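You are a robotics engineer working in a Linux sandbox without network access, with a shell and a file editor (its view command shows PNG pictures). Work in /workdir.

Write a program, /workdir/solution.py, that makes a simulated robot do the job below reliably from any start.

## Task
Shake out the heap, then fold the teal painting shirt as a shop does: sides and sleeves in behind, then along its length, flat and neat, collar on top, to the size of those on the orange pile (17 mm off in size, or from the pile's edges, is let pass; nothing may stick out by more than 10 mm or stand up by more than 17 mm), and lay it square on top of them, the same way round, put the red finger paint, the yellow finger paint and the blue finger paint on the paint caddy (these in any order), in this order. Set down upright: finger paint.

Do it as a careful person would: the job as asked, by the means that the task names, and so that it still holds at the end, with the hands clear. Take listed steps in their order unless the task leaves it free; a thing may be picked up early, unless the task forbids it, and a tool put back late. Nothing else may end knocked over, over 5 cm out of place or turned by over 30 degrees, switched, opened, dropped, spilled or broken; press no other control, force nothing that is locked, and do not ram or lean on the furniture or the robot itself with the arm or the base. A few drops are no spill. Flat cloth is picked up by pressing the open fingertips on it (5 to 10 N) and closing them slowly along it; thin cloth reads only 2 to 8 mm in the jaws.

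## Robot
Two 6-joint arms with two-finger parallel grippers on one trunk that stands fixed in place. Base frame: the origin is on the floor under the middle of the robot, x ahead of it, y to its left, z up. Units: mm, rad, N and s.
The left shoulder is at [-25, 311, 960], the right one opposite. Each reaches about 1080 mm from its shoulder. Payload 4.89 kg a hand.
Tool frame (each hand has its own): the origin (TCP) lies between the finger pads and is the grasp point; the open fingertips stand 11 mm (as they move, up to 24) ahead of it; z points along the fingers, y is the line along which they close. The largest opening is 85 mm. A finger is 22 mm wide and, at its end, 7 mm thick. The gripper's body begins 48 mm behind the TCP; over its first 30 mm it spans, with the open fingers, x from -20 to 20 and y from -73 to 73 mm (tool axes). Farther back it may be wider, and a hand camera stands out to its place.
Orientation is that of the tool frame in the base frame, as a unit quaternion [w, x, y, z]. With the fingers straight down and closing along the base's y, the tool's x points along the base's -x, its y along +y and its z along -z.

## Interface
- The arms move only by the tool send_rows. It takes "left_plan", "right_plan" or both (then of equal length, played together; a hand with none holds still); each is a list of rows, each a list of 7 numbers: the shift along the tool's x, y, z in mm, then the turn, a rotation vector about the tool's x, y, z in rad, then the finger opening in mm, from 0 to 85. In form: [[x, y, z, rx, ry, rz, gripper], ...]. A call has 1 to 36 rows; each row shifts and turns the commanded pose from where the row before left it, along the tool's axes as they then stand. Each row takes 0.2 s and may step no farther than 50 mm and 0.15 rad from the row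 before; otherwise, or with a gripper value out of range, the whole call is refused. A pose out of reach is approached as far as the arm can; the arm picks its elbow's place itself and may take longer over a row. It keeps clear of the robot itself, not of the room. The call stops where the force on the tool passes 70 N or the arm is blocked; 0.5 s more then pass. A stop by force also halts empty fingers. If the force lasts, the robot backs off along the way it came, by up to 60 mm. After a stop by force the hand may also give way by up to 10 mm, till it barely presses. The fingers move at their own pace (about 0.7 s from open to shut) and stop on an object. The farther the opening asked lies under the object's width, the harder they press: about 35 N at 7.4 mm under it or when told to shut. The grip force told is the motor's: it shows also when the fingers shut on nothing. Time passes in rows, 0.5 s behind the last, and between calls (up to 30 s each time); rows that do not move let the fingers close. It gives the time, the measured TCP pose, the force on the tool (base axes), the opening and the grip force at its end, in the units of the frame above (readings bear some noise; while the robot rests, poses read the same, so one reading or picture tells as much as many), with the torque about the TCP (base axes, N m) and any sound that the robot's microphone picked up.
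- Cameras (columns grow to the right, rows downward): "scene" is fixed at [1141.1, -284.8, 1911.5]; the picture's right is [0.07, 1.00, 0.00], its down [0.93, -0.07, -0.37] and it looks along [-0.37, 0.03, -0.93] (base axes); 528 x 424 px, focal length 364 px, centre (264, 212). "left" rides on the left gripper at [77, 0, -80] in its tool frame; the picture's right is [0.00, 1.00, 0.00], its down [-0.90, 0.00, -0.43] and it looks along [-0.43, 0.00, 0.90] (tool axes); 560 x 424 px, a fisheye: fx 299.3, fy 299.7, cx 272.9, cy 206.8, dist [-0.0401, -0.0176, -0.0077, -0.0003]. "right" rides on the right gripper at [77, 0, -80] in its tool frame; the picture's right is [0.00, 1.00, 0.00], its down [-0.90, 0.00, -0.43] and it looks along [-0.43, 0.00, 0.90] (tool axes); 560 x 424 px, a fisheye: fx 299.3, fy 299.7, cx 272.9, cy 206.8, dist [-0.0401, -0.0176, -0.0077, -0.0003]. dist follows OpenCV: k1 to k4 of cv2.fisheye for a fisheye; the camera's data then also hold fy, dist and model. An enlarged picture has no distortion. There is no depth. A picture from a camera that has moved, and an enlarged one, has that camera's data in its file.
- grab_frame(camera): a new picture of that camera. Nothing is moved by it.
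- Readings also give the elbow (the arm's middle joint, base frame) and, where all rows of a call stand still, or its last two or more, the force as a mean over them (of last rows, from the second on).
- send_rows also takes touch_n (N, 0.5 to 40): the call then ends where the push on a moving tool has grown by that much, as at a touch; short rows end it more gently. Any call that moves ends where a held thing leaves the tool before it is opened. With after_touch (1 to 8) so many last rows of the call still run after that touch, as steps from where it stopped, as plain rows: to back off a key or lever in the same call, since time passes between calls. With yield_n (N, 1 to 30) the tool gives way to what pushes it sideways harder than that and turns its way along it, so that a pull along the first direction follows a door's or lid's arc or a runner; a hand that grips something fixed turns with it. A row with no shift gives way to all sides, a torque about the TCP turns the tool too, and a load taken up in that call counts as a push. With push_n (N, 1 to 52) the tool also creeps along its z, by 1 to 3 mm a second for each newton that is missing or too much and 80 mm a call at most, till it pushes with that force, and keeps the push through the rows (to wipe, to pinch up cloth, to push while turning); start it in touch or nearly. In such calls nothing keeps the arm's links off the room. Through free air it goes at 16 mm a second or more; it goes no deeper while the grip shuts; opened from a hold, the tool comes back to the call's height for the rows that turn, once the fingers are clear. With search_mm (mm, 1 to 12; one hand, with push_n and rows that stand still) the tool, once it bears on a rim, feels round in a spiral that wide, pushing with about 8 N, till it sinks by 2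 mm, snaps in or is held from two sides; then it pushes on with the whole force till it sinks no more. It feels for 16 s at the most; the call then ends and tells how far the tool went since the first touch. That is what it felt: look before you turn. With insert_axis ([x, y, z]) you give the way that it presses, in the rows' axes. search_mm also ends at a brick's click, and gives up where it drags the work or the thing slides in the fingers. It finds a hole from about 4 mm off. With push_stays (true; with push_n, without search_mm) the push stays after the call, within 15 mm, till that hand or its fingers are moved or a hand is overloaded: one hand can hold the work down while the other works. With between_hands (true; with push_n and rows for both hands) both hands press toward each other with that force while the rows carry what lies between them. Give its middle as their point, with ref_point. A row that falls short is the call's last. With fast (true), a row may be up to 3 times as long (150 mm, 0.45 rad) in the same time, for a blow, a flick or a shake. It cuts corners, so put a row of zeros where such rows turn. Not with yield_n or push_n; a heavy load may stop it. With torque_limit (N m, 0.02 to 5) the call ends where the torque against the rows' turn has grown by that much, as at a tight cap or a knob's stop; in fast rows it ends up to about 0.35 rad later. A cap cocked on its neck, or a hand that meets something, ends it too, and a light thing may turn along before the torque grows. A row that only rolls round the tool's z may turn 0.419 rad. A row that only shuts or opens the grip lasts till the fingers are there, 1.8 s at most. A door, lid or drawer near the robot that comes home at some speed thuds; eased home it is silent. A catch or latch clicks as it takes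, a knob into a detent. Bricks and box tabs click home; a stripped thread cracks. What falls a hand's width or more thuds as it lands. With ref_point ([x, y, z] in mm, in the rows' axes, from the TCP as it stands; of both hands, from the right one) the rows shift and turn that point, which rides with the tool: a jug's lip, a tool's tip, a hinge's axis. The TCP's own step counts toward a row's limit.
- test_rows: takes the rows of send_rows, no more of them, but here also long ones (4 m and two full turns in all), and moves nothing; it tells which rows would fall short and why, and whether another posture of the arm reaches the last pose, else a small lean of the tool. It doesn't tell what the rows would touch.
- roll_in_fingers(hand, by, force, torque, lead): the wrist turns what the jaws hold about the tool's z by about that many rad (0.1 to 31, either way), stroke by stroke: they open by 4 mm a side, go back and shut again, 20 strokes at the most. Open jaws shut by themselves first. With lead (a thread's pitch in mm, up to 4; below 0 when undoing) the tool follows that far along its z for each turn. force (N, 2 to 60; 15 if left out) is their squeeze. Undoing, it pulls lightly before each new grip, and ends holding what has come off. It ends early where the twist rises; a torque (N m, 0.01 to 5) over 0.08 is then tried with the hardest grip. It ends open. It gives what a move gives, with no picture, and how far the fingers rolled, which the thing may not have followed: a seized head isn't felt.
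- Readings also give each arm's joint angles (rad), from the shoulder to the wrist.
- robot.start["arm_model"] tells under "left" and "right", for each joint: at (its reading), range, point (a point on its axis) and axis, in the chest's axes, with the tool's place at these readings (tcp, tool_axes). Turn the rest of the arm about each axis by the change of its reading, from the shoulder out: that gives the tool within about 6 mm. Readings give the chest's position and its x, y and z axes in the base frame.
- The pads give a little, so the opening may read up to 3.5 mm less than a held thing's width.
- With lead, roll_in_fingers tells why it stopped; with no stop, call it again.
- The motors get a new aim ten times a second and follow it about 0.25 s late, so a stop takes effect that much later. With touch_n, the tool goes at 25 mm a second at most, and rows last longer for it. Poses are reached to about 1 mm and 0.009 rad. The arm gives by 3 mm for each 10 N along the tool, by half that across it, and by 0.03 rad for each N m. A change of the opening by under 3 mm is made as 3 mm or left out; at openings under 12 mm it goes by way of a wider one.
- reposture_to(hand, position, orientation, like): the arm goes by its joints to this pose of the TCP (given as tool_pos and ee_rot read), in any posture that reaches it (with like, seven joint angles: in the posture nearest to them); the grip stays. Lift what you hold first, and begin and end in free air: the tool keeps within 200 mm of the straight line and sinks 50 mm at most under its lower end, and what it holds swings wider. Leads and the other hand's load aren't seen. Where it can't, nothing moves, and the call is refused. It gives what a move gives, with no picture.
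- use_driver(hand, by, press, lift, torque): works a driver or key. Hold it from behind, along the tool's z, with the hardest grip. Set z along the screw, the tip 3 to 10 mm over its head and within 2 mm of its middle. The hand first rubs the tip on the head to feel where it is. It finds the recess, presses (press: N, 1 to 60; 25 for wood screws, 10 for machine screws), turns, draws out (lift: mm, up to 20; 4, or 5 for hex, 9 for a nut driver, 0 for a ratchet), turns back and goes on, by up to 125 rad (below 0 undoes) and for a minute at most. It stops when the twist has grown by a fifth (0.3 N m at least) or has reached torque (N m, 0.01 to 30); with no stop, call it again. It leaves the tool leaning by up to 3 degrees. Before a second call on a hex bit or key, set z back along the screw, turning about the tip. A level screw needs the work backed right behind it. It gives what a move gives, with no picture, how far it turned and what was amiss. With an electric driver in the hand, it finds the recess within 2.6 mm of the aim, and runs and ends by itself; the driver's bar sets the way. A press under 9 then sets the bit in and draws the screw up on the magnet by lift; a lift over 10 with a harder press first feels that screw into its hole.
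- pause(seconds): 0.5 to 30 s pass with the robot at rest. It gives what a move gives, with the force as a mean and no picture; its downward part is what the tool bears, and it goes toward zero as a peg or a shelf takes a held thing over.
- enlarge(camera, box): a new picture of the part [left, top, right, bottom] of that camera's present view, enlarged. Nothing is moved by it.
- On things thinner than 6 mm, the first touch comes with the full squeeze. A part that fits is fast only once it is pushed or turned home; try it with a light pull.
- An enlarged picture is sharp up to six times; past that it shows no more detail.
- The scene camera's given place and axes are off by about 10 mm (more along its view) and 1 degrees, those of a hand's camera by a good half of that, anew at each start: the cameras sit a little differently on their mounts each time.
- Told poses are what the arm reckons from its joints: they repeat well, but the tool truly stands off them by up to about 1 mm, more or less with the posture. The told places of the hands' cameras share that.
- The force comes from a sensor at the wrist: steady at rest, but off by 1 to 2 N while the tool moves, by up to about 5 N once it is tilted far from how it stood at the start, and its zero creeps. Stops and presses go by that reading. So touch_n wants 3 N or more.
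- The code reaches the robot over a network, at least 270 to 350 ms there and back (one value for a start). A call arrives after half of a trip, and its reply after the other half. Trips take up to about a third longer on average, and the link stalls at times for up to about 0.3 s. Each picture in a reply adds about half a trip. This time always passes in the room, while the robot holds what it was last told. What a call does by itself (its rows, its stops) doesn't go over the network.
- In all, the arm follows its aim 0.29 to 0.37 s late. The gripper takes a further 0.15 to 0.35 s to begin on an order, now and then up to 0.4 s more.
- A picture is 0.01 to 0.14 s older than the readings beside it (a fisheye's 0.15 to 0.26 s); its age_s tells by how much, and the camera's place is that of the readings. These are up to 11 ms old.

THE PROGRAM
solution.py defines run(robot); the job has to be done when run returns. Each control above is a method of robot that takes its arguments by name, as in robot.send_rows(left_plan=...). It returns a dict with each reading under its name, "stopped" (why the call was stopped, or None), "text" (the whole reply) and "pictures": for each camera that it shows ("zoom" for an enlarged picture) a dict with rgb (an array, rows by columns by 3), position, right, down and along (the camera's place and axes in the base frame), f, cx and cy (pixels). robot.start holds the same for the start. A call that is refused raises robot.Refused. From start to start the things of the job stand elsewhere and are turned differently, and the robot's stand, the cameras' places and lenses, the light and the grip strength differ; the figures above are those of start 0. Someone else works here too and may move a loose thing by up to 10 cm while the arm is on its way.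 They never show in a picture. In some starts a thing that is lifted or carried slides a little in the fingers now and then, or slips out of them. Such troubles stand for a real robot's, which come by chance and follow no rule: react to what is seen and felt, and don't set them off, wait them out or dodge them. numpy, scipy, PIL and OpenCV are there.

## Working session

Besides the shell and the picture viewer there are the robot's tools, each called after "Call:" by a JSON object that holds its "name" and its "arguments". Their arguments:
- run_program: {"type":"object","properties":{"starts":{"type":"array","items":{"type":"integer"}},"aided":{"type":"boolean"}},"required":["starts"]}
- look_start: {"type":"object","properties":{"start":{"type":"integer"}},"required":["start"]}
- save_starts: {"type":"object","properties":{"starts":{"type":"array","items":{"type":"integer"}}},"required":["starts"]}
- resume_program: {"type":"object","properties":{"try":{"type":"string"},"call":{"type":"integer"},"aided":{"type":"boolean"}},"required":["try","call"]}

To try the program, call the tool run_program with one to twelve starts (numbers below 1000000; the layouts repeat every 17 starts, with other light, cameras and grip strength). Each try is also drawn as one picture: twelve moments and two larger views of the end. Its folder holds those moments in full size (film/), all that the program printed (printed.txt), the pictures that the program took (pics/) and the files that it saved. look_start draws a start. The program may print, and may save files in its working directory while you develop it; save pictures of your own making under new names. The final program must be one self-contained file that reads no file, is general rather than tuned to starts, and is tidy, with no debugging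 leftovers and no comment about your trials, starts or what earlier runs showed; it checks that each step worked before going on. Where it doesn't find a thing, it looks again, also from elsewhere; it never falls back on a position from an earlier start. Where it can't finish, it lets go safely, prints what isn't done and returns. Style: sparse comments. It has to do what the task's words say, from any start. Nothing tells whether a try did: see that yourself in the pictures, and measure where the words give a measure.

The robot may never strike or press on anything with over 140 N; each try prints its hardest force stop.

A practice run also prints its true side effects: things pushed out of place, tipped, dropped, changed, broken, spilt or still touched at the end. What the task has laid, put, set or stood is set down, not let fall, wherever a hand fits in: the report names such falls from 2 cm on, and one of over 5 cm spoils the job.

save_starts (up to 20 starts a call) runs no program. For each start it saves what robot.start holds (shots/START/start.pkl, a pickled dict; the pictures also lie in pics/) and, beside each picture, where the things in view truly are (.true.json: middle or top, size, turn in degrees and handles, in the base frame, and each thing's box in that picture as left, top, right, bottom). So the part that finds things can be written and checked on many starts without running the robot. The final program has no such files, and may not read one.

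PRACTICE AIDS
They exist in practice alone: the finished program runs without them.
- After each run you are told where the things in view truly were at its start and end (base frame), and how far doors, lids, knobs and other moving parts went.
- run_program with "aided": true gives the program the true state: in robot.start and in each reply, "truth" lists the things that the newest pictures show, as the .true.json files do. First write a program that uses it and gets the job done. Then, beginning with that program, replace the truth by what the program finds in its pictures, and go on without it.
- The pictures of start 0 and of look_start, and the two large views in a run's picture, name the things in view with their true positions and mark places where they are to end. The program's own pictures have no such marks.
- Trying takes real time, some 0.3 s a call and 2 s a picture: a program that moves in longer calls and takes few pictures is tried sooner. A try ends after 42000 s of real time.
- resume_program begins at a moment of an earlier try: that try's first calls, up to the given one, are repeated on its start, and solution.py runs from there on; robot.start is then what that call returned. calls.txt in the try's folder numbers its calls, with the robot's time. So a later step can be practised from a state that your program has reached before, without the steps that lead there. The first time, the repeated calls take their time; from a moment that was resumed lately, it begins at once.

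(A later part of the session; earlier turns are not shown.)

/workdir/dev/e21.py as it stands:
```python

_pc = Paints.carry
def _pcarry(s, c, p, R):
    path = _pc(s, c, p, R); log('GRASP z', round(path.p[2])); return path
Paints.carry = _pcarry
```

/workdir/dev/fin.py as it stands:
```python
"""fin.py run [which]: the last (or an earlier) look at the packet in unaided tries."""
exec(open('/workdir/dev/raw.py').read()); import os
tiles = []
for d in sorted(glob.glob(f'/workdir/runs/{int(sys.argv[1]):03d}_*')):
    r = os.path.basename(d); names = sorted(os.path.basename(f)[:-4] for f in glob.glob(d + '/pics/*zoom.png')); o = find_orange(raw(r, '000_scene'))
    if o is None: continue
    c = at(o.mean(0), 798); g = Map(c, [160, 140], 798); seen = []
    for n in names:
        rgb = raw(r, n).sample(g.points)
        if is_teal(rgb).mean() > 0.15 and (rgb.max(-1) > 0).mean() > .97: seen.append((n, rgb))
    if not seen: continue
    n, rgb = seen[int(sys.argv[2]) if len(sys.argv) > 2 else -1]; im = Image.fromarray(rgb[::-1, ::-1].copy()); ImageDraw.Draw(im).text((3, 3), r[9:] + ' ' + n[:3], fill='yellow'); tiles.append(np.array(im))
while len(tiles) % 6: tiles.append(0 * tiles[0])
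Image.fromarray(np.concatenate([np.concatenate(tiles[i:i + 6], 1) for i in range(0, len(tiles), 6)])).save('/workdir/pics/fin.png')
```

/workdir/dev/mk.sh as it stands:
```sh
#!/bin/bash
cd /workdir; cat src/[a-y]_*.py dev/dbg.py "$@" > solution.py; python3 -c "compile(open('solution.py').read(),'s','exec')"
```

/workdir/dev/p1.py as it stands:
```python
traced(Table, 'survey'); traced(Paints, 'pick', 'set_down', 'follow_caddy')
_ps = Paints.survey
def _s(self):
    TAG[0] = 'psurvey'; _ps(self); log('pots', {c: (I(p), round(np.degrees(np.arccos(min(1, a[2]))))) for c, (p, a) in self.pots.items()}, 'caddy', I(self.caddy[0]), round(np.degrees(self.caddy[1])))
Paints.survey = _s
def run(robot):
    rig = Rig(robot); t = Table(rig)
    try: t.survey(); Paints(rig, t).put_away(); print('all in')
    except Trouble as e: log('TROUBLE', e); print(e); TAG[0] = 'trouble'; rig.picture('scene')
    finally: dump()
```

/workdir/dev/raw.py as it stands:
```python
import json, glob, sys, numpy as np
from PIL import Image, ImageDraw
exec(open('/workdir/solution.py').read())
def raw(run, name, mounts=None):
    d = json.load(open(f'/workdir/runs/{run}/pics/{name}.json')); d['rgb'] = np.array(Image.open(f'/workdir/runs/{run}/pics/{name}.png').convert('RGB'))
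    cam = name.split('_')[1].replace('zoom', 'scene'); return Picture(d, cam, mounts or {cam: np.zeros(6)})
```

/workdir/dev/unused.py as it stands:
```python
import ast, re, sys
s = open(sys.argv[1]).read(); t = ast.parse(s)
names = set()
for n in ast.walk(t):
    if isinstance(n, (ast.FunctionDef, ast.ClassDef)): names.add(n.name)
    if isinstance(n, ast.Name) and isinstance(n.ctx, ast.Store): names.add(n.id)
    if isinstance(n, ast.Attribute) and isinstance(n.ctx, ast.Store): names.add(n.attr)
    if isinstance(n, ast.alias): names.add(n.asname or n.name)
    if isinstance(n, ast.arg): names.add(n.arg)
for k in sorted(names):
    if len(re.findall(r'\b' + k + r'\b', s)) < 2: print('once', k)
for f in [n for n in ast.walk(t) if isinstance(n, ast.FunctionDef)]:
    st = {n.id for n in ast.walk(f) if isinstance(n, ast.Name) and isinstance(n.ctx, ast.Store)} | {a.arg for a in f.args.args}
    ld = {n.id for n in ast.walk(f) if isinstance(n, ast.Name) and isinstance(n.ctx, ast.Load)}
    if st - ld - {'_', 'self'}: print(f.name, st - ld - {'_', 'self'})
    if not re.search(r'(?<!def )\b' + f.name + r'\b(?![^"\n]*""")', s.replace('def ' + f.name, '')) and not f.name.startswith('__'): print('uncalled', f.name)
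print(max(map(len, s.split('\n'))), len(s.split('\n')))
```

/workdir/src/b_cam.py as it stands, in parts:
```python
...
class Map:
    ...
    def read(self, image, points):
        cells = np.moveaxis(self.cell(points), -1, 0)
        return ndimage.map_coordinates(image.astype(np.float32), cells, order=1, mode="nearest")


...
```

```bash
cd /workdir; python3 - <<'E'
import glob,re
for r in ('053','055','057','060','064'):
    out=[]
    for f in sorted(glob.glob(f'runs/{r}_*/calls.txt')):
        q=''.join({'send_rows':'s','grab_frame':'G','enlarge':'E'}.get(l.split()[-1],'?') for l in open(f) if l.strip())
        i=q.rfind('EsEsEsG'); m=re.search(r'measures (\d+) x (\d+) mm and lies within (\d+)',open(f.replace('calls','printed')).read())
        n=len(q[:i])-len(q[:i].rstrip('s'))
        if n<6: out.append((f[14:17],n,m.groups()))
    print(r,out)
E
dev/mk.sh dev/e21.py dev/p1.py
```

```text
053 [('541', 5, ('229', '187', '12'))]
055 [('567', 5, ('230', '197', '16')), ('568', 5, ('235', '190', '6'))]
057 [('580', 5, ('225', '184', '8')), ('581', 5, ('228', '181', '4')), ('586', 5, ('224', '189', '7')), ('589', 5, ('231', '200', '10'))]
060 [('596', 5, ('222', '184', '6'))]
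064 [('606', 5, ('227', '207', '13')), ('609', 5, ('231', '174', '8'))]
```

Call:
{"name": "run_program", "arguments": {"starts": [700,701,702,703,704,705,706,707,708,709,710,711], "aided": true}}

```text
start 700: the program ran to its end; ended at 126 s after 64 calls; force stops 0; side effects: none; picture: runs/067_start700/film.png
truly, at the start (base frame, mm): teal painting shirt middle [861.0, 192.0, 772.0], its own corners (two of the hem, then the upper outer ends) [[777.0, 173.0, 742.0], [853.0, 195.0, 741.0], [914.0, 95.0, 741.0], [801.0, 263.0, 741.0]], the middle of its top edge [952.0, 168.0, 742.0], 20% lying open; finger paint middle [779.0, -731.0, 772.0], turned -67.0 degrees; paint caddy middle [933.0, -715.0, 761.0], turned 94.0 degrees; finger paint middle [807.0, -811.0, 772.0], turned -67.0 degrees; finger paint middle [726.0, -816.0, 772.0], turned 31.0 degrees
truly, at the end (base frame, mm): teal painting shirt middle [861.0, 192.0, 772.0], its own corners (two of the hem, then the upper outer ends) [[777.0, 173.0, 742.0], [853.0, 195.0, 741.0], [914.0, 95.0, 741.0], [801.0, 263.0, 741.0]], the middle of its top edge [952.0, 168.0, 742.0], 20% lying open; finger paint middle [964.0, -742.0, 777.0], turned -69.0 degrees; paint caddy middle [933.0, -715.0, 761.0], turned 94.0 degrees; finger paint middle [961.0, -686.0, 777.0], turned -53.0 degrees; finger paint middle [911.0, -747.0, 777.0], turned 34.0 degrees; paint board middle [833.0, -754.0, 743.0], turned -67.0 degrees; folded painting shirt middle [901.0, -95.0, 771.0], turned -97.0 degrees; folded painting shirt middle [910.0, -111.0, 750.0], turned -100.0 degrees
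all in

start 701: the program ran to its end; ended at 123 s after 61 calls; force stops 0; side effects: none; picture: runs/067_start701/film.png
truly, at the start (base frame, mm): teal painting shirt middle [735.0, 435.0, 772.0], its own corners (two of the hem, then the upper outer ends) [[650.0, 420.0, 742.0], [727.0, 438.0, 741.0], [783.0, 335.0, 741.0], [678.0, 509.0, 741.0]], the middle of its top edge [824.0, 406.0, 742.0], 21% lying open; finger paint middle [741.0, -501.0, 772.0], turned -84.0 degrees; paint caddy middle [944.0, -533.0, 760.0], turned 70.0 degrees; finger paint middle [744.0, -585.0, 772.0], turned -84.0 degrees; finger paint middle [673.0, -548.0, 772.0], turned -84.0 degrees; paint board middle [785.0, -539.0, 743.0], turned -84.0 degrees
truly, at the end (base frame, mm): teal painting shirt middle [735.0, 435.0, 772.0], its own corners (two of the hem, then the upper outer ends) [[650.0, 420.0, 742.0], [727.0, 438.0, 741.0], [783.0, 335.0, 741.0], [678.0, 509.0, 741.0]], the middle of its top edge [824.0, 406.0, 742.0], 21% lying open; finger paint middle [964.0, -568.0, 775.0], turned -75.0 degrees; paint caddy middle [944.0, -533.0, 760.0], turned 70.0 degrees; finger paint middle [982.0, -515.0, 774.0], turned -85.0 degrees; finger paint middle [928.0, -497.0, 777.0], turned -69.0 degrees; paint board middle [785.0, -539.0, 743.0], turned -84.0 degrees
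all in

start 702: the program ran to its end; ended at 141 s after 65 calls; force stops 0; side effects: none; picture: runs/067_start702/film.png
truly, at the start (base frame, mm): teal painting shirt middle [789.0, 138.0, 772.0], its own corners (two of the hem, then the upper outer ends) [[702.0, 131.0, 742.0], [781.0, 143.0, 741.0], [828.0, 35.0, 741.0], [738.0, 217.0, 741.0]], the middle of its top edge [876.0, 103.0, 742.0], 21% lying open; finger paint middle [776.0, -796.0, 772.0], turned -80.0 degrees; paint caddy middle [929.0, -868.0, 761.0], turned -69.0 degrees; finger paint middle [773.0, -866.0, 772.0], turned -163.0 degrees; finger paint middle [595.0, -793.0, 759.0], turned 88.0 degrees
truly, at the end (base frame, mm): teal painting shirt middle [789.0, 138.0, 772.0], its own corners (two of the hem, then the upper outer ends) [[702.0, 131.0, 742.0], [781.0, 143.0, 741.0], [828.0, 35.0, 741.0], [738.0, 217.0, 741.0]], the middle of its top edge [876.0, 103.0, 742.0], 21% lying open; finger paint middle [945.0, -833.0, 777.0], turned -76.0 degrees; paint caddy middle [929.0, -868.0, 761.0], turned -69.0 degrees; finger paint middle [920.0, -904.0, 777.0], turned 140.0 degrees; finger paint middle [970.0, -885.0, 777.0], turned -67.0 degrees; paint board middle [796.0, -838.0, 743.0], turned -97.0 degrees; folded painting shirt middle [837.0, -130.0, 771.0], turned -61.0 degrees; folded painting shirt middle [849.0, -136.0, 750.0], turned -64.0 degrees
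all in

start 703: the program ran to its end; ended at 146 s after 74 calls; force stops 0; side effects: none; picture: runs/067_start703/film.png
truly, at the start (base frame, mm): teal painting shirt middle [748.0, 143.0, 772.0], its own corners (two of the hem, then the upper outer ends) [[663.0, 130.0, 742.0], [740.0, 147.0, 741.0], [793.0, 42.0, 741.0], [694.0, 218.0, 741.0]], the middle of its top edge [837.0, 112.0, 742.0], 20% lying open; finger paint middle [736.0, -816.0, 772.0], turned -80.0 degrees; paint caddy middle [917.0, -851.0, 761.0], turned 50.0 degrees; finger paint middle [746.0, -899.0, 772.0], turned -80.0 degrees; finger paint middle [643.0, -857.0, 772.0], turned -31.0 degrees
truly, at the end (base frame, mm): teal painting shirt middle [748.0, 143.0, 772.0], its own corners (two of the hem, then the upper outer ends) [[663.0, 130.0, 742.0], [740.0, 147.0, 741.0], [793.0, 42.0, 741.0], [694.0, 218.0, 741.0]], the middle of its top edge [837.0, 112.0, 742.0], 20% lying open; finger paint middle [921.0, -890.0, 777.0], turned -71.0 degrees; paint caddy middle [917.0, -851.0, 761.0], turned 50.0 degrees; finger paint middle [959.0, -845.0, 777.0], turned -68.0 degrees; finger paint middle [918.0, -810.0, 777.0], turned -19.0 degrees; paint board middle [783.0, -850.0, 743.0], turned -80.0 degrees; folded painting shirt middle [897.0, -111.0, 771.0], turned -79.0 degrees
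all in

start 704: the program ran to its end; ended at 123 s after 61 calls; force stops 0; side effects: none; picture: runs/067_start704/film.png
truly, at the start (base frame, mm): teal painting shirt middle [791.0, 491.0, 772.0], its own corners (two of the hem, then the upper outer ends) [[707.0, 469.0, 742.0], [783.0, 494.0, 741.0], [847.0, 396.0, 741.0], [728.0, 560.0, 741.0]], the middle of its top edge [883.0, 470.0, 742.0], 20% lying open; finger paint middle [820.0, -420.0, 772.0], turned 118.0 degrees; paint caddy middle [992.0, -460.0, 761.0], turned -66.0 degrees; finger paint middle [828.0, -525.0, 772.0], turned 102.0 degrees; finger paint middle [718.0, -490.0, 772.0], turned 100.0 degrees
truly, at the end (base frame, mm): teal painting shirt middle [791.0, 491.0, 772.0], its own corners (two of the hem, then the upper outer ends) [[707.0, 469.0, 742.0], [783.0, 494.0, 741.0], [847.0, 396.0, 741.0], [728.0, 560.0, 741.0]], the middle of its top edge [883.0, 470.0, 742.0], 20% lying open; finger paint middle [1030.0, -475.0, 777.0], turned 113.0 degrees; paint caddy middle [992.0, -460.0, 761.0], turned -66.0 degrees; finger paint middle [1006.0, -425.0, 777.0], turned 138.0 degrees; finger paint middle [976.0, -498.0, 777.0], turned 106.0 degrees; paint board middle [861.0, -464.0, 743.0], turned -75.0 degrees; folded painting shirt middle [901.0, 204.0, 771.0], turned -76.0 degrees; folded painting shirt middle [915.0, 205.0, 750.0], turned -79.0 degrees
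all in

start 705: the program ran to its end; ended at 148 s after 74 calls; force stops 0; side effects: none; picture: runs/067_start705/film.png
truly, at the start (base frame, mm): teal painting shirt middle [802.0, 238.0, 772.0], its own corners (two of the hem, then the upper outer ends) [[716.0, 232.0, 742.0], [794.0, 243.0, 741.0], [839.0, 135.0, 741.0], [753.0, 318.0, 741.0]], the middle of its top edge [888.0, 201.0, 742.0], 21% lying open; finger paint middle [736.0, -733.0, 772.0], turned -7.0 degrees; paint caddy middle [873.0, -754.0, 761.0], turned -126.0 degrees; finger paint middle [725.0, -792.0, 772.0], turned -92.0 degrees; finger paint middle [649.0, -728.0, 772.0], turned 156.0 degrees; paint board middle [771.0, -752.0, 743.0], turned -92.0 degrees; folded painting shirt middle [872.0, -14.0, 771.0], turned -101.0 degrees
truly, at the end (base frame, mm): teal painting shirt middle [802.0, 238.0, 772.0], its own corners (two of the hem, then the upper outer ends) [[716.0, 232.0, 742.0], [794.0, 243.0, 741.0], [839.0, 135.0, 741.0], [753.0, 318.0, 741.0]], the middle of its top edge [888.0, 201.0, 742.0], 21% lying open; finger paint middle [881.0, -793.0, 777.0], turned -12.0 degrees; paint caddy middle [873.0, -754.0, 761.0], turned -126.0 degrees; finger paint middle [914.0, -745.0, 777.0], turned -128.0 degrees; finger paint middle [871.0, -715.0, 777.0], turned 166.0 degrees; paint board middle [771.0, -752.0, 743.0], turned -92.0 degrees; folded painting shirt middle [872.0, -14.0, 771.0], turned -101.0 degrees; folded painting shirt middle [880.0, -27.0, 750.0], turned -104.0 degrees
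all in

start 706: the program ran to its end; ended at 127 s after 61 calls; force stops 0; side effects: none; picture: runs/067_start706/film.png
truly, at the start (base frame, mm): teal painting shirt middle [815.0, 247.0, 772.0], its own corners (two of the hem, then the upper outer ends) [[731.0, 228.0, 742.0], [807.0, 250.0, 741.0], [868.0, 149.0, 741.0], [755.0, 318.0, 741.0]], the middle of its top edge [906.0, 222.0, 742.0], 20% lying open; finger paint middle [768.0, -658.0, 772.0], turned -9.0 degrees; paint caddy middle [871.0, -707.0, 761.0], turned -87.0 degrees; finger paint middle [748.0, -755.0, 772.0], turned -87.0 degrees; finger paint middle [679.0, -714.0, 772.0], turned -87.0 degrees
truly, at the end (base frame, mm): teal painting shirt middle [815.0, 247.0, 772.0], its own corners (two of the hem, then the upper outer ends) [[731.0, 228.0, 742.0], [807.0, 250.0, 741.0], [868.0, 149.0, 741.0], [755.0, 318.0, 741.0]], the middle of its top edge [906.0, 222.0, 742.0], 20% lying open; finger paint middle [901.0, -733.0, 777.0], turned -31.0 degrees; paint caddy middle [871.0, -707.0, 761.0], turned -87.0 degrees; finger paint middle [899.0, -675.0, 777.0], turned -18.0 degrees; finger paint middle [845.0, -739.0, 777.0], turned -79.0 degrees; paint board middle [791.0, -711.0, 743.0], turned -87.0 degrees
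all in

start 707: the program ran to its end; ended at 123 s after 61 calls; force stops 0; side effects: none; picture: runs/067_start707/film.png
truly, at the start (base frame, mm): teal painting shirt middle [850.0, 389.0, 772.0], its own corners (two of the hem, then the upper outer ends) [[765.0, 371.0, 742.0], [841.0, 392.0, 741.0], [901.0, 291.0, 741.0], [790.0, 461.0, 741.0]], the middle of its top edge [940.0, 363.0, 742.0], 21% lying open; finger paint middle [819.0, -537.0, 772.0], turned -110.0 degrees; paint caddy middle [911.0, -600.0, 761.0], turned -121.0 degrees; finger paint middle [786.0, -614.0, 772.0], turned -110.0 degrees; finger paint middle [699.0, -552.0, 772.0], turned 154.0 degrees; folded painting shirt middle [899.0, 123.0, 771.0], turned -99.0 degrees
truly, at the end (base frame, mm): teal painting shirt middle [850.0, 389.0, 772.0], its own corners (two of the hem, then the upper outer ends) [[765.0, 371.0, 742.0], [841.0, 392.0, 741.0], [901.0, 291.0, 741.0], [790.0, 461.0, 741.0]], the middle of its top edge [940.0, 363.0, 742.0], 21% lying open; finger paint middle [921.0, -641.0, 777.0], turned -133.0 degrees; paint caddy middle [911.0, -600.0, 761.0], turned -121.0 degrees; finger paint middle [950.0, -592.0, 777.0], turned -112.0 degrees; finger paint middle [904.0, -562.0, 777.0], turned 163.0 degrees; paint board middle [843.0, -590.0, 743.0], turned -110.0 degrees; folded painting shirt middle [899.0, 123.0, 771.0], turned -99.0 degrees; folded painting shirt middle [907.0, 108.0, 750.0], turned -102.0 degrees
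all in

start 708: the program ran to its end; ended at 145 s after 71 calls; force stops 0; side effects: none; picture: runs/067_start708/film.png
truly, at the start (base frame, mm): teal painting shirt middle [817.0, 239.0, 772.0], its own corners (two of the hem, then the upper outer ends) [[734.0, 215.0, 742.0], [808.0, 242.0, 741.0], [875.0, 145.0, 741.0], [752.0, 306.0, 741.0]], the middle of its top edge [909.0, 220.0, 742.0], 20% lying open; finger paint middle [752.0, -688.0, 772.0], turned -82.0 degrees; paint caddy middle [954.0, -719.0, 761.0], turned -12.0 degrees; finger paint middle [780.0, -766.0, 772.0], turned 47.0 degrees; finger paint middle [606.0, -757.0, 760.0], turned -91.0 degrees
truly, at the end (base frame, mm): teal painting shirt middle [817.0, 239.0, 772.0], its own corners (two of the hem, then the upper outer ends) [[734.0, 215.0, 742.0], [808.0, 242.0, 741.0], [875.0, 145.0, 741.0], [752.0, 306.0, 741.0]], the middle of its top edge [909.0, 220.0, 742.0], 20% lying open; finger paint middle [988.0, -699.0, 774.0], turned -95.0 degrees; paint caddy middle [954.0, -719.0, 761.0], turned -12.0 degrees; finger paint middle [923.0, -744.0, 779.0], turned 41.0 degrees; finger paint middle [984.0, -751.0, 775.0], turned -13.0 degrees; paint board middle [798.0, -724.0, 743.0], turned -82.0 degrees; folded painting shirt middle [837.0, -50.0, 771.0], turned -105.0 degrees; folded painting shirt middle [844.0, -62.0, 750.0], turned -107.0 degrees
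all in

start 709: the program ran to its end; ended at 145 s after 71 calls; force stops 0; side effects: none; picture: runs/067_start709/film.png
truly, at the start (base frame, mm): teal painting shirt middle [799.0, 245.0, 772.0], its own corners (two of the hem, then the upper outer ends) [[714.0, 229.0, 742.0], [791.0, 249.0, 741.0], [847.0, 146.0, 741.0], [742.0, 318.0, 741.0]], the middle of its top edge [889.0, 217.0, 742.0], 21% lying open; finger paint middle [727.0, -703.0, 772.0], turned -71.0 degrees; paint caddy middle [907.0, -658.0, 761.0], turned -124.0 degrees; finger paint middle [742.0, -774.0, 772.0], turned 54.0 degrees; finger paint middle [672.0, -764.0, 772.0], turned -71.0 degrees
truly, at the end (base frame, mm): teal painting shirt middle [799.0, 245.0, 772.0], its own corners (two of the hem, then the upper outer ends) [[714.0, 229.0, 742.0], [791.0, 249.0, 741.0], [847.0, 146.0, 741.0], [742.0, 318.0, 741.0]], the middle of its top edge [889.0, 217.0, 742.0], 21% lying open; finger paint middle [948.0, -649.0, 774.0], turned -59.0 degrees; paint caddy middle [908.0, -658.0, 761.0], turned -124.0 degrees; finger paint middle [921.0, -696.0, 777.0], turned 30.0 degrees; finger paint middle [906.0, -618.0, 777.0], turned -52.0 degrees; paint board middle [778.0, -729.0, 743.0], turned -71.0 degrees; folded painting shirt middle [866.0, -46.0, 771.0], turned -85.0 degrees; folded painting shirt middle [880.0, -50.0, 750.0], turned -88.0 degrees
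all in

start 710: the program ran to its end; ended at 144 s after 70 calls; force stops 0; side effects: none; picture: runs/067_start710/film.png
truly, at the start (base frame, mm): teal painting shirt middle [854.0, 490.0, 772.0], its own corners (two of the hem, then the upper outer ends) [[768.0, 479.0, 742.0], [846.0, 494.0, 741.0], [897.0, 388.0, 741.0], [801.0, 566.0, 741.0]], the middle of its top edge [942.0, 457.0, 742.0], 20% lying open; finger paint middle [808.0, -417.0, 772.0], turned -67.0 degrees; paint caddy middle [1007.0, -501.0, 759.0], turned 119.0 degrees; finger paint middle [836.0, -497.0, 772.0], turned -67.0 degrees; finger paint middle [758.0, -482.0, 772.0], turned -67.0 degrees; folded painting shirt middle [883.0, 233.0, 771.0], turned -85.0 degrees; folded painting shirt middle [897.0, 229.0, 750.0], turned -87.0 degrees
truly, at the end (base frame, mm): teal painting shirt middle [854.0, 490.0, 772.0], its own corners (two of the hem, then the upper outer ends) [[768.0, 479.0, 742.0], [846.0, 494.0, 741.0], [897.0, 388.0, 741.0], [801.0, 566.0, 741.0]], the middle of its top edge [942.0, 457.0, 742.0], 20% lying open; finger paint middle [1020.0, -462.0, 777.0], turned -61.0 degrees; paint caddy middle [1007.0, -501.0, 759.0], turned 119.0 degrees; finger paint middle [1048.0, -511.0, 773.0], turned -49.0 degrees; finger paint middle [997.0, -538.0, 773.0], turned -66.0 degrees; paint board middle [861.0, -441.0, 743.0], turned -67.0 degrees; folded painting shirt middle [883.0, 233.0, 771.0], turned -85.0 degrees; folded painting shirt middle [897.0, 229.0, 750.0], turned -87.0 degrees
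all in

start 711: the program ran to its end; ended at 124 s after 61 calls; force stops 0; side effects: none; picture: runs/067_start711/film.png
truly, at the start (base frame, mm): teal painting shirt middle [787.0, 341.0, 772.0], its own corners (two of the hem, then the upper outer ends) [[703.0, 322.0, 742.0], [779.0, 344.0, 741.0], [839.0, 243.0, 741.0], [728.0, 412.0, 741.0]], the middle of its top edge [878.0, 316.0, 742.0], 21% lying open; finger paint middle [757.0, -604.0, 772.0], turned 29.0 degrees; paint caddy middle [925.0, -622.0, 761.0], turned -106.0 degrees; finger paint middle [756.0, -699.0, 772.0], turned -81.0 degrees; finger paint middle [683.0, -666.0, 772.0], turned -81.0 degrees
truly, at the end (base frame, mm): teal painting shirt middle [787.0, 341.0, 772.0], its own corners (two of the hem, then the upper outer ends) [[703.0, 322.0, 742.0], [779.0, 344.0, 741.0], [839.0, 243.0, 741.0], [728.0, 412.0, 741.0]], the middle of its top edge [878.0, 316.0, 742.0], 21% lying open; finger paint middle [944.0, -658.0, 777.0], turned 34.0 degrees; paint caddy middle [925.0, -622.0, 761.0], turned -106.0 degrees; finger paint middle [960.0, -603.0, 777.0], turned -92.0 degrees; finger paint middle [891.0, -642.0, 777.0], turned -72.0 degrees; paint board middle [794.0, -650.0, 743.0], turned -81.0 degrees; folded painting shirt middle [886.0, 71.0, 771.0], turned -104.0 degrees
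all in
```

```bash
cd /workdir && cat dev/final.sh && bash dev/final.sh; md5sum solution.py old/final_064.py; wc solution.py; python3 dev/fin.py 064
```

```text
cd /workdir; python3 - <<'P'
import glob
open('solution.py', 'w').write('\n\n\n'.join(open(f).read().strip() for f in sorted(glob.glob('src/[a-z]_*.py'))) + '\n')
P
python3 dev/unused.py solution.py; python3 -c "import solution"; md5sum solution.py
uncalled run
139 1545
5bd8ed535d5d49850dc4b583ab273546  solution.py
5bd8ed535d5d49850dc4b583ab273546  solution.py
5bd8ed535d5d49850dc4b583ab273546  old/final_064.py
 1544  9682 74836 solution.py
```

View /workdir/pics/fin.png

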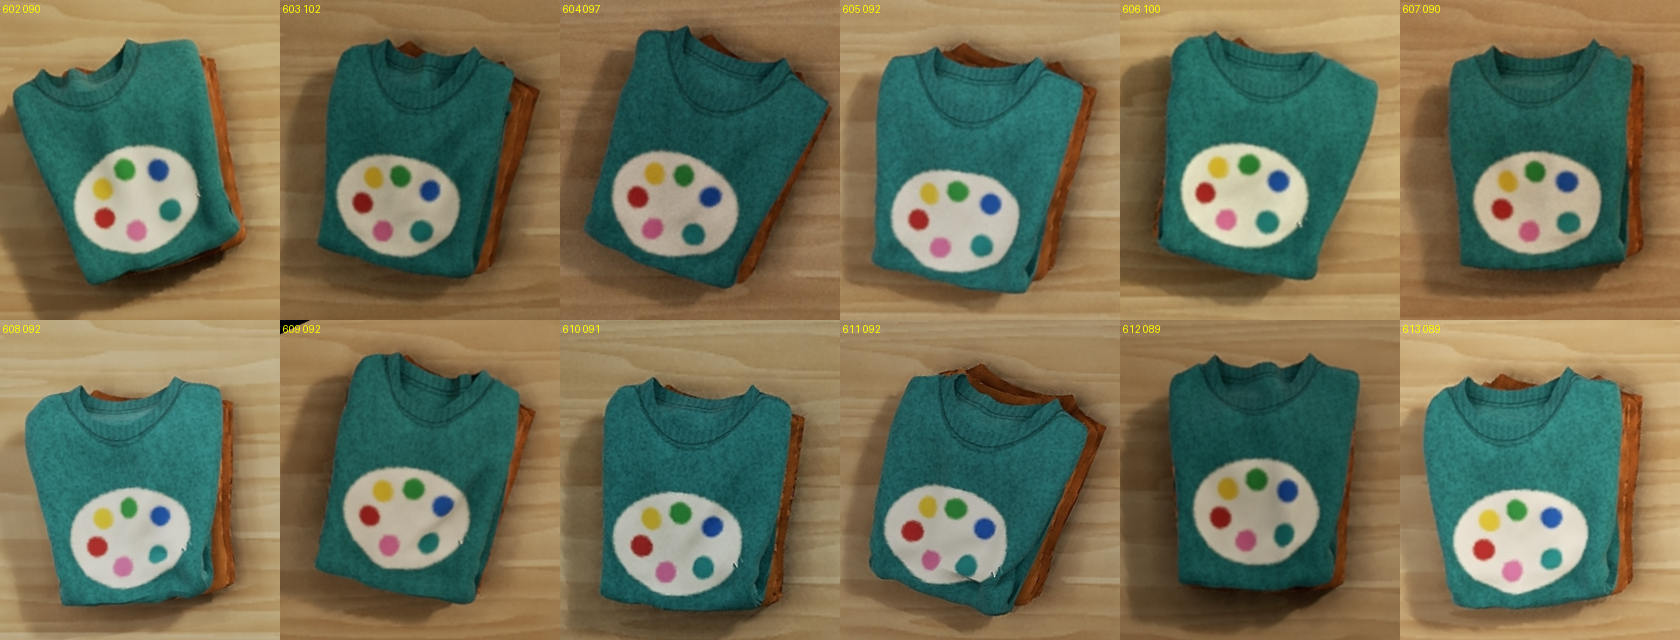

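```bash
cd /workdir && sed -n 1,520p solution.py
```

```text
"""Shakes out the teal shirt, folds it onto the orange pile and stands the finger paints in the caddy."""

from contextlib import suppress
from itertools import product

import cv2
import numpy as np
from scipy import ndimage
from scipy.optimize import least_squares, minimize
from scipy.signal import find_peaks
from scipy.spatial import cKDTree
from scipy.spatial.transform import Rotation
from scipy.stats import theilslopes

rad = np.radians
UP = np.array([0.0, 0.0, 1.0])
DOWN = np.diag([-1.0, 1.0, -1.0])
HANDS = ("left", "right")
SIDE = {"left": 1, "right": -1}


class Trouble(Exception):
    """A step did not work and cannot be made good."""


# ---------------------------------------------------------------- geometry

def unit(v):
    v = np.asarray(v, float)
    return v / (np.linalg.norm(v) + 1e-12)


def turn(vector):
    return Rotation.from_rotvec(vector).as_matrix()


def turn_of(R):
    return Rotation.from_matrix(R).as_rotvec()


def rz(angle):
    return turn([0, 0, angle])


def heading(angle):
    return np.array([np.cos(angle), np.sin(angle), 0.0])


def azimuth(v):
    return np.arctan2(v[1], v[0])


def wrap(angle):
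    return (angle + np.pi) % (2 * np.pi) - np.pi


def at(p, z):
    return np.array([p[0], p[1], z], float)


def blend(R0, R1, u):
    return R0 @ turn(u * turn_of(R0.T @ R1))


def aim(az, tilt=0.0, roll=0.0):
    """Fingers leaning from straight down toward az; with no roll they close across az."""
    return rz(az) @ turn([0, -tilt, 0]) @ DOWN @ rz(roll)


def outward(hand, p):
    """Azimuth of the arm's plane when its wrist is over p."""
    w = np.asarray(p[:2], float) - [60, 420 * SIDE[hand]]
    return azimuth(w) + SIDE[hand] * np.arcsin(min(1.0, 134 / np.linalg.norm(w)))


def joints(hand, p, R):
    """Joint angles for a tool pose, and the reach in mm that is then left."""
    M = np.diag([1.0, SIDE[hand], 1.0])
    z, x = M @ R[:, 2], M @ R[:, 0]
    w = M @ np.asarray(p, float) - 242 * z - [60, 420, 960]
    q1 = -azimuth(w) - np.arcsin(min(1.0, 134 / np.hypot(w[0], w[1])))
    d, n = heading(-q1), heading(-q1 - np.pi / 2)
    q5 = np.arccos(np.clip(z @ n, -0.9999, 0.9999))
    u = z - np.cos(q5) * n
    phi = np.arctan2(-u @ d, -u[2])
    axis = np.cos(phi) * d - np.sin(phi) * UP
    w = w - 100 * axis
    length = np.hypot(w @ d, w[2])
    q3 = np.arccos(np.clip((length ** 2 - 425 ** 2 - 392 ** 2) / (2 * 425 * 392), -1, 1))
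    q2 = np.arctan2(w @ d, w[2]) - np.arctan2(392 * np.sin(q3), 425 + 392 * np.cos(q3))
    q4 = (q2 + q3 - phi + 1.3) % (2 * np.pi) - 1.3
    q6 = np.arctan2(x @ np.cross(z, axis), -x @ axis)
    return np.array([q1, q2, 0.0, q3, q4, q5, q6]), 817 - length


def spare(hand, p, R):
    """How comfortably a pose is reached, in mm; below zero it is not."""
    q, left = joints(hand, p, R)
    return min(left, 300 * (3.02 - abs(q[6])), 300 * (np.sin(q[5]) - 0.25), 300 * (2.6 - q[3]), 300 * (4.7 - q[4]))


def bones(hand, p, R):
    """Points along the upper arm, and along the rest of the arm."""
    q, mirror = joints(hand, p, R)[0], np.array([1.0, SIDE[hand], 1.0])
    d, n, shoulder = heading(-q[0]), heading(-q[0] - np.pi / 2), np.array([60.0, 420, 960])
    elbow = shoulder + 425 * (np.sin(q[1]) * d + np.cos(q[1]) * UP)
    wrist = elbow + 392 * (np.sin(q[1] + q[3]) * d + np.cos(q[1] + q[3]) * UP)
    chain = [mirror * v for v in (elbow + 11 * n, wrist + 11 * n, wrist + 134 * n)] + [p - 242 * R[:, 2], p - 65 * R[:, 2]]
    return (mirror * np.linspace(shoulder + 138 * n, elbow + 138 * n, 12),
            np.concatenate([np.linspace(a, b, 10) for a, b in zip(chain, chain[1:])]))


def elbow_room(left, right):
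    """How far the arms stay from stopping each other, in mm."""
    return min(np.linalg.norm(a[:, None] - b[None], axis=-1).min() - (135 if i and j else 175)
               for i, a in enumerate(bones("left", *left)) for j, b in enumerate(bones("right", *right)))


def fingertips(opening):
    """How far the fingertips stand ahead of the TCP."""
    return np.sqrt(57 ** 2 - (opening / 2 - 6.3) ** 2) - 33


def touching(P, R, z, opening=20):
    """The TCP that puts the lowest edge of the fingers on P, at height z."""
    return at(P, z) - R @ [-10.7 * np.clip(8 * R[2, 0], -1, 1), 0, fingertips(opening)]


def viewing(target, R, distance, ray=(-0.14, 0.0, 0.99)):
    """The TCP from which the hand's camera has the target along a ray."""
    return target - distance * (R @ ray) - R @ [77, 0, -80]


# ---------------------------------------------------------------- pictures

WOOD = np.array([163.0, 136.0, 97.0])


class Picture:
    """A picture whose camera pose is read through the mount corrections found so far."""

    def __init__(self, data, camera, mounts):
        self.data, self.camera, self.mounts = data, camera, mounts
        self.rgb = np.ascontiguousarray(data["rgb"])
        self.fisheye = data.get("model") == "fisheye"
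        self.focal = np.array([data["f"], data.get("fy", data["f"])])
        self.centre = np.array([data["cx"], data["cy"]]) - 0.5
        axes = np.column_stack([data["right"], data["down"], data["along"]])
        self.axes = Rotation.from_matrix(axes).as_matrix()

    def pose(self):
        fix = self.mounts[self.camera]
        return np.asarray(self.data["position"]) + self.axes @ fix[:3], self.axes @ turn(fix[3:])

    def _bend(self, t):
        return t * (1 + sum(k * t ** (2 * i + 2) for i, k in enumerate(self.data["dist"])))

    def pixels(self, points):
        origin, axes = self.pose()
        c = (np.asarray(points, float) - origin) @ axes
        if self.fisheye:
            r = np.hypot(c[..., 0], c[..., 1]) + 1e-9
            t = np.arctan2(r, c[..., 2])
            scale = np.where(t < 1.15, self._bend(t), 9.0) / r
        else:
            scale = 1 / np.maximum(c[..., 2], 1e-3)
        return self.centre + self.focal * c[..., :2] * scale[..., None]

    def rays(self, pixels):
        v = (np.asarray(pixels, float) - self.centre) / self.focal
        if self.fisheye:
            r = np.linalg.norm(v, axis=-1) + 1e-9
            grid = np.linspace(0, 1.3, 400)
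            v = v * (np.tan(np.interp(r, self._bend(grid), grid)) / r)[..., None]
        d = np.concatenate([v, np.ones_like(v[..., :1])], -1) @ self.pose()[1].T
        return d / np.linalg.norm(d, axis=-1, keepdims=True)

    def on_plane(self, pixels, z):
        origin, d = self.pose()[0], self.rays(pixels)
        return origin + d * ((z - origin[2]) / d[..., 2])[..., None]

    def sample(self, points, image=None):
        uv = self.pixels(points).astype(np.float32)
        return cv2.remap(self.rgb if image is None else image, uv[..., 0], uv[..., 1], cv2.INTER_LINEAR)


class Map:
    """A level grid: rows run along the base's x, columns along its y."""

    def __init__(self, centre, half, z, step=1.0):
        half = np.broadcast_to(half, 2)
        self.origin, self.z, self.step = np.asarray(centre[:2], float) - half, z, step
        self.shape = tuple(int(2 * h / step) for h in half)
        self.points = self.place(np.moveaxis(np.indices(self.shape), 0, -1))

    def place(self, cells):
        xy = self.origin + np.asarray(cells, float) * self.step
        return np.concatenate([xy, np.full_like(xy[..., :1], self.z)], -1)

    def cell(self, points):
        return (np.asarray(points, float)[..., :2] - self.origin) / self.step

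    def read(self, image, points):
        cells = np.moveaxis(self.cell(points), -1, 0)
        return ndimage.map_coordinates(image.astype(np.float32), cells, order=1, mode="nearest")


def hsv(rgb):
    h, s, v = np.moveaxis(cv2.cvtColor(rgb.astype(np.float32) / 255, cv2.COLOR_RGB2HSV), -1, 0)
    return h, s, v


def is_wood(rgb):
    h, s, v = hsv(rgb)
    return (h > 15) & (h < 58) & (s > 0.08) & (s < 0.66) & (v > 0.25)


def disc(radius):
    return cv2.getStructuringElement(cv2.MORPH_ELLIPSE, (2 * int(radius) + 1,) * 2)


def opened(mask, radius):
    return cv2.morphologyEx(mask.astype(np.uint8), cv2.MORPH_OPEN, disc(radius)) > 0


def closed(mask, radius):
    return cv2.morphologyEx(mask.astype(np.uint8), cv2.MORPH_CLOSE, disc(radius)) > 0


def blobs(mask, least=1):
    """The connected parts of a mask, the largest first."""
    labels, count = ndimage.label(mask)
    sizes = np.bincount(labels.ravel(), minlength=count + 1)[1:]
    return [labels == i + 1 for i in np.argsort(-sizes) if sizes[i] >= least]


# ---------------------------------------------------------------- calibration on the table's grain


def grain(picture, grid):
    rgb = picture.sample(grid.points)
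    origin = picture.pose()[0]
    steep = np.linalg.norm(grid.points - origin, axis=-1) < 1.75 * (origin[2] - grid.z)
    good = cv2.erode((is_wood(rgb) & steep).astype(np.uint8), disc(3))
    tone = np.log(rgb[..., 1:].astype(np.float32).sum(-1) + 20)

    def smooth(sigma):
        weight = good.astype(np.float32)
        return cv2.GaussianBlur(tone * weight, (0, 0), sigma) / (cv2.GaussianBlur(weight, (0, 0), sigma) + 1e-4)

    fine = (smooth(0.8) - smooth(3.0)) * good
    # The grain runs mostly one way; weighting the changes along it pins down both directions.
    return fine + 2.5 * cv2.Sobel(cv2.GaussianBlur(fine, (0, 0), 1.0), -1, 1, 0, ksize=1) * good, good


def match_grain(a, b, grid, reach, half=20):
    """Places in a, where they show in b, and how sharply that is known."""
    (ta, ga), (tb, gb) = a, b
    found, pad = [], half + reach
    both = cv2.blur((ga & gb).astype(np.float32), (2 * half, 2 * half))
    for i in range(pad, grid.shape[0] - pad, half + 4):
        for j in range(pad, grid.shape[1] - pad, half + 4):
            if both[i, j] < 0.85:
                continue
            score = cv2.matchTemplate(tb[i - pad:i + pad, j - pad:j + pad],
                                      ta[i - half:i + half, j - half:j + half], cv2.TM_CCOEFF_NORMED)
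            r, c = np.unravel_index(np.argmax(score), score.shape)
            if score[r, c] < 0.6 or not (0 < r < 2 * reach and 0 < c < 2 * reach):
                continue
            s = score[r - 1:r + 2, c - 1:c + 2].astype(float)
            cross = (s[0, 2] + s[2, 0] - s[0, 0] - s[2, 2]) / 4
            curve = np.array([[2 * s[1, 1] - s[0, 1] - s[2, 1], cross], [cross, 2 * s[1, 1] - s[1, 0] - s[1, 2]]])
            if np.linalg.eigvalsh(curve)[0] < 0.01:
                continue
            shift = np.linalg.solve(curve, [(s[2, 1] - s[0, 1]) / 2, (s[1, 2] - s[1, 0]) / 2])
            found.append((grid.place([i, j]), grid.place([i + r - reach, j + c - reach] + shift),
                          np.linalg.cholesky(curve / 0.15).T))
    return found


def calibrate(pictures, mounts, grid):
    """Corrects the mounts so that all pictures agree on the table top."""
    names = list(mounts)
    prior = np.concatenate([[9, 9, 14, .014, .014, .014] if n == "scene" else [4, 4, 5, .008, .008, .008]
                            for n in names])
    for reach, loose in ((22, 3.0), (8, 1.0), (3, 0.6)):
        grains = [grain(p, grid) for p in pictures]
        pairs = []
        for i, a in enumerate(pictures):
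            for j, b in enumerate(pictures[:i]):
                if a.camera == b.camera == "scene":
                    continue
                found = match_grain(grains[i], grains[j], grid, reach)
                if len(found) >= 3:
                    pa, pb, weight = map(np.array, zip(*found))
                    pairs.append((a, a.pixels(pa), b, b.pixels(pb), weight))

        def residuals(x):
            mounts.update(zip(names, (x * prior).reshape(-1, 6)))
            gaps = [np.einsum("nij,nj->ni", w, (a.on_plane(ua, grid.z) - b.on_plane(ub, grid.z))[:, :2]).ravel()
                    for a, ua, b, ub, w in pairs]
            return np.concatenate(gaps + [0.4 * loose * x])

        start = np.concatenate([mounts[n] for n in names]) / prior
        fit = least_squares(residuals, start, loss="cauchy" if reach < 20 else "soft_l1", f_scale=loose, max_nfev=30)
        residuals(fit.x)


# ---------------------------------------------------------------- motion

class Path:
    """The rows of one hand, as poses in the base frame."""

    def __init__(self, hand, p, R, grip):
        self.hand, self.start, self.p, self.R, self.grip, self.rows = hand, p, p, R, grip, []

    def add(self, p, R, grip=None):
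        self.p, self.R = np.asarray(p, float), R
        self.grip = self.grip if grip is None else float(grip)
        self.rows.append((self.p, self.R, self.grip))
        return self

    def to(self, p=None, R=None, grip=None, step=45.0, rows=1):
        p0, R0 = self.p, self.R
        p, R = p0 if p is None else np.asarray(p, float), R0 if R is None else R
        roll = 0.0
        if step:
            # A large roll goes the way that the wrist's range allows.
            roll = joints(self.hand, p0, R0)[0][6] - joints(self.hand, p, R)[0][6]
            roll = SIDE[self.hand] * roll if abs(roll) > 2.5 else 0.0
            R = R @ rz(-roll)
            need = max(np.linalg.norm(p - p0) / step, np.linalg.norm(turn_of(R0.T @ R) + roll * UP) / 0.14)
            rows = max(rows, int(np.ceil(need)))
        for u in np.arange(1, rows + 1) / rows:
            self.add(p0 + (p - p0) * u, blend(R0, R, u) @ rz(roll * u), grip)
        return self

    def by(self, shift, **options):
        return self.to(self.p + shift, **options)

    def wait(self, rows):
        for _ in range(rows):
            self.add(self.p, self.R)
        return self

    def jaws(self, grip, rows=3, shift=(0, 0, 0.2)):
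        """Works the fingers evenly; the small shift keeps the rows at their usual pace."""
        p0, g0 = self.p, self.grip
        for u in np.arange(1, rows + 1) / rows:
            self.add(p0 + u * np.asarray(shift), self.R, g0 + (grip - g0) * u)
        return self


def calmed(path, rows):
    """The path averaged over the rows of one swing, which leaves hanging cloth still."""
    places = np.array([path.start] * (rows - 1) + [row[0] for row in path.rows] + [path.p] * (rows - 1))
    path.wait(rows - 1)
    path.rows = [(places[i:i + rows].mean(0), R, grip) for i, (_, R, grip) in enumerate(path.rows)]
    return path


class Rig:
    """The robot, with the poses that it was last told and the cameras' corrections."""

    def __init__(self, robot):
        self.robot, self.reading = robot, robot.start
        self.mounts = {name: np.zeros(6) for name in ("scene",) + HANDS}
        self.gains = {}
        self.told = {hand: self.measured(hand) for hand in HANDS}
        self.grip = {hand: min(85.0, self.opening(hand)) for hand in HANDS}

    def measured(self, hand):
        w, x, y, z = self.reading[hand + "_ee_rot"]
        return np.array(self.reading[hand + "_tool_pos"], float), Rotation.from_quat([x, y, z, w]).as_matrix()

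    def opening(self, hand):
        return self.reading[hand + "_opening"]

    def force(self, hand):
        return np.array(self.reading[hand + "_force"], float)

    def call(self, name, **arguments):
        reply = getattr(self.robot, name)(**arguments)
        if "left_tool_pos" in reply:
            self.reading = reply
        return reply

    def path(self, hand):
        return Path(hand, *self.told[hand], self.grip[hand])

    def paths(self):
        return [self.path(hand) for hand in HANDS]

    def go(self, *paths, **options):
        if not self.play(*paths, **options):
            raise Trouble("an arm was stopped")

    def play(self, *paths, **options):
        """Runs the paths together; tells whether they ran to their end."""
        count = max(len(path.rows) for path in paths)
        limit = 3 if options.get("fast") else 1
        wanted, paths = paths, [self.path(path.hand) for path in paths]
        for rows in zip(*(path.wait(count - len(path.rows)).rows for path in wanted)):
            parts = max(max(np.linalg.norm(p - path.p) / 49, np.linalg.norm(turn_of(path.R.T @ R)) / 0.147)
                        for path, (p, R, _) in zip(paths, rows))
            for path, row in zip(paths, rows):
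                path.to(*row, rows=max(1, int(np.ceil(parts / limit))), step=None)
        for first in range(0, len(paths[0].rows), 36):
            plans = {}
            for path in paths:
                p, R = self.told[path.hand]
                plans[path.hand + "_plan"] = plan = []
                for q, S, grip in path.rows[first:first + 36]:
                    plan.append([float(v) for v in (*(R.T @ (q - p)), *turn_of(R.T @ S), grip)])
                    p, R = q, S
            stopped = self.call("send_rows", **plans, **options)["stopped"]
            whole = not stopped
            for path in paths:
                p, R, self.grip[path.hand] = path.rows[first:first + 36][-1]
                now = self.measured(path.hand)
                give = 0.45 * np.linalg.norm(self.force(path.hand))
                miss = max(np.linalg.norm(now[0] - p), 200 * np.linalg.norm(turn_of(now[1].T @ R))) - give
                self.told[path.hand] = now if stopped or miss > 3 else (p, R)
                whole = whole and miss < 15
            if not whole:
                return False
        return True

    def balanced(self, data, camera):
        """A camera's colours are balanced on its first view of the table's wood."""
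        if camera not in self.gains:
            rgb = Picture(data, camera, self.mounts).sample(Map([860, 0], [180, 640], TABLE, 8.0).points)
            self.gains[camera] = WOOD / np.median(rgb[is_wood(rgb)], axis=0)
        return Picture(dict(data, rgb=np.clip(data["rgb"] * self.gains[camera], 0, 255).astype(np.uint8)), camera, self.mounts)

    def picture(self, camera):
        return self.balanced(self.call("grab_frame", camera=camera)["pictures"][camera], camera)

    def close_up(self, overview, points):
        """An enlarged scene picture that takes in the points."""
        uv = overview.pixels(points)
        size = overview.rgb.shape[1::-1]
        low, high = np.clip(uv.min(0), 0, size), np.clip(uv.max(0), 0, size)
        reply = self.call("enlarge", camera="scene", box=[int(v) for v in (*low, *high)])
        return self.balanced(reply["pictures"]["zoom"], "scene")


# ---------------------------------------------------------------- finding things

TABLE = 740.0
PILE_TOP = TABLE + 34
FOLDED = np.array([229.0, 189.0])
PRINT_DOTS = {175: (-82, -28), 335: (-90, 12), 0: (-66, 39), 48: (-38, 30), 125: (-28, 0), 222: (-39, -31)}


def hue_gap(h, hue):
    return np.abs((h - hue + 180) % 360 - 180)


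def middle(mask):
    return np.argwhere(mask).mean(0)


def hull(mask):
    filled = np.zeros(mask.shape, np.uint8)
    cv2.fillConvexPoly(filled, cv2.convexHull(np.argwhere(mask)[:, ::-1].astype(np.int32)), 1)
    return filled > 0


def is_teal(rgb):
    h, s, v = hsv(rgb)
    return (hue_gap(h, 172) < 23) & (s > 0.3) & (v > 0.05)


def is_orange(rgb):
    h, s, v = hsv(rgb)
    return (hue_gap(h, 22) < 16) & (s > 0.62) & (v > 0.15)


def is_pale(rgb):
    _, s, v = hsv(rgb)
    return (s < 0.3) & (v > 0.25)


def shirt_mask(picture, grid):
    """The teal shirt with its print, or None."""
    rgb = picture.sample(grid.points)
    parts = blobs(opened(is_teal(rgb), 2 / grid.step), 3000 / grid.step ** 2)
    if not parts:
        return None
    white = opened(hull(parts[0]) & is_pale(rgb) & (hsv(rgb)[2] > 0.5), 3 / grid.step)
    return ndimage.binary_fill_holes(blobs(closed(parts[0] | white, 4 / grid.step))[0])


def find_edge(picture, y):
    """The x of the table's near edge, over the stretch of y given."""
    grid = Map([640, np.mean(y)], [160, np.ptp(y) / 2], TABLE, 1.0)
    rgb = np.median(picture.sample(grid.points).astype(float), axis=1)
    tone = ndimage.gaussian_filter1d(rgb[:, 0] + rgb[:, 1] - rgb[:, 2], 2.5, order=1)
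    return grid.origin[0] + np.argmax(tone[5:-5]) + 5


def find_orange(picture):
    grid = Map([880, 0], [260, 560], PILE_TOP - 8, 3.0)
    rgb = picture.sample(grid.points)
    for part in blobs(opened(is_orange(rgb), 2), 1500):
        if (hull(part) & is_pale(rgb)).sum() > 200:
            return grid.place(np.argwhere(hull(part)))
    return None


def find_print(picture, grid, shirt):
    """The middle and heading of the folded shirt that a mask covers, by its print, or None."""
    rgb = picture.sample(grid.points)
    for part in blobs(opened(is_pale(rgb) & hull(shirt), 2), 3000):
        oval = hull(part)
        white = np.median(rgb[part], axis=0)
        h, s, _ = hsv(np.clip(rgb * (220 / white), 0, 255))
        seen, model = [], []
        for dot in blobs(opened(oval & (s > 0.3), 4), 150):
```

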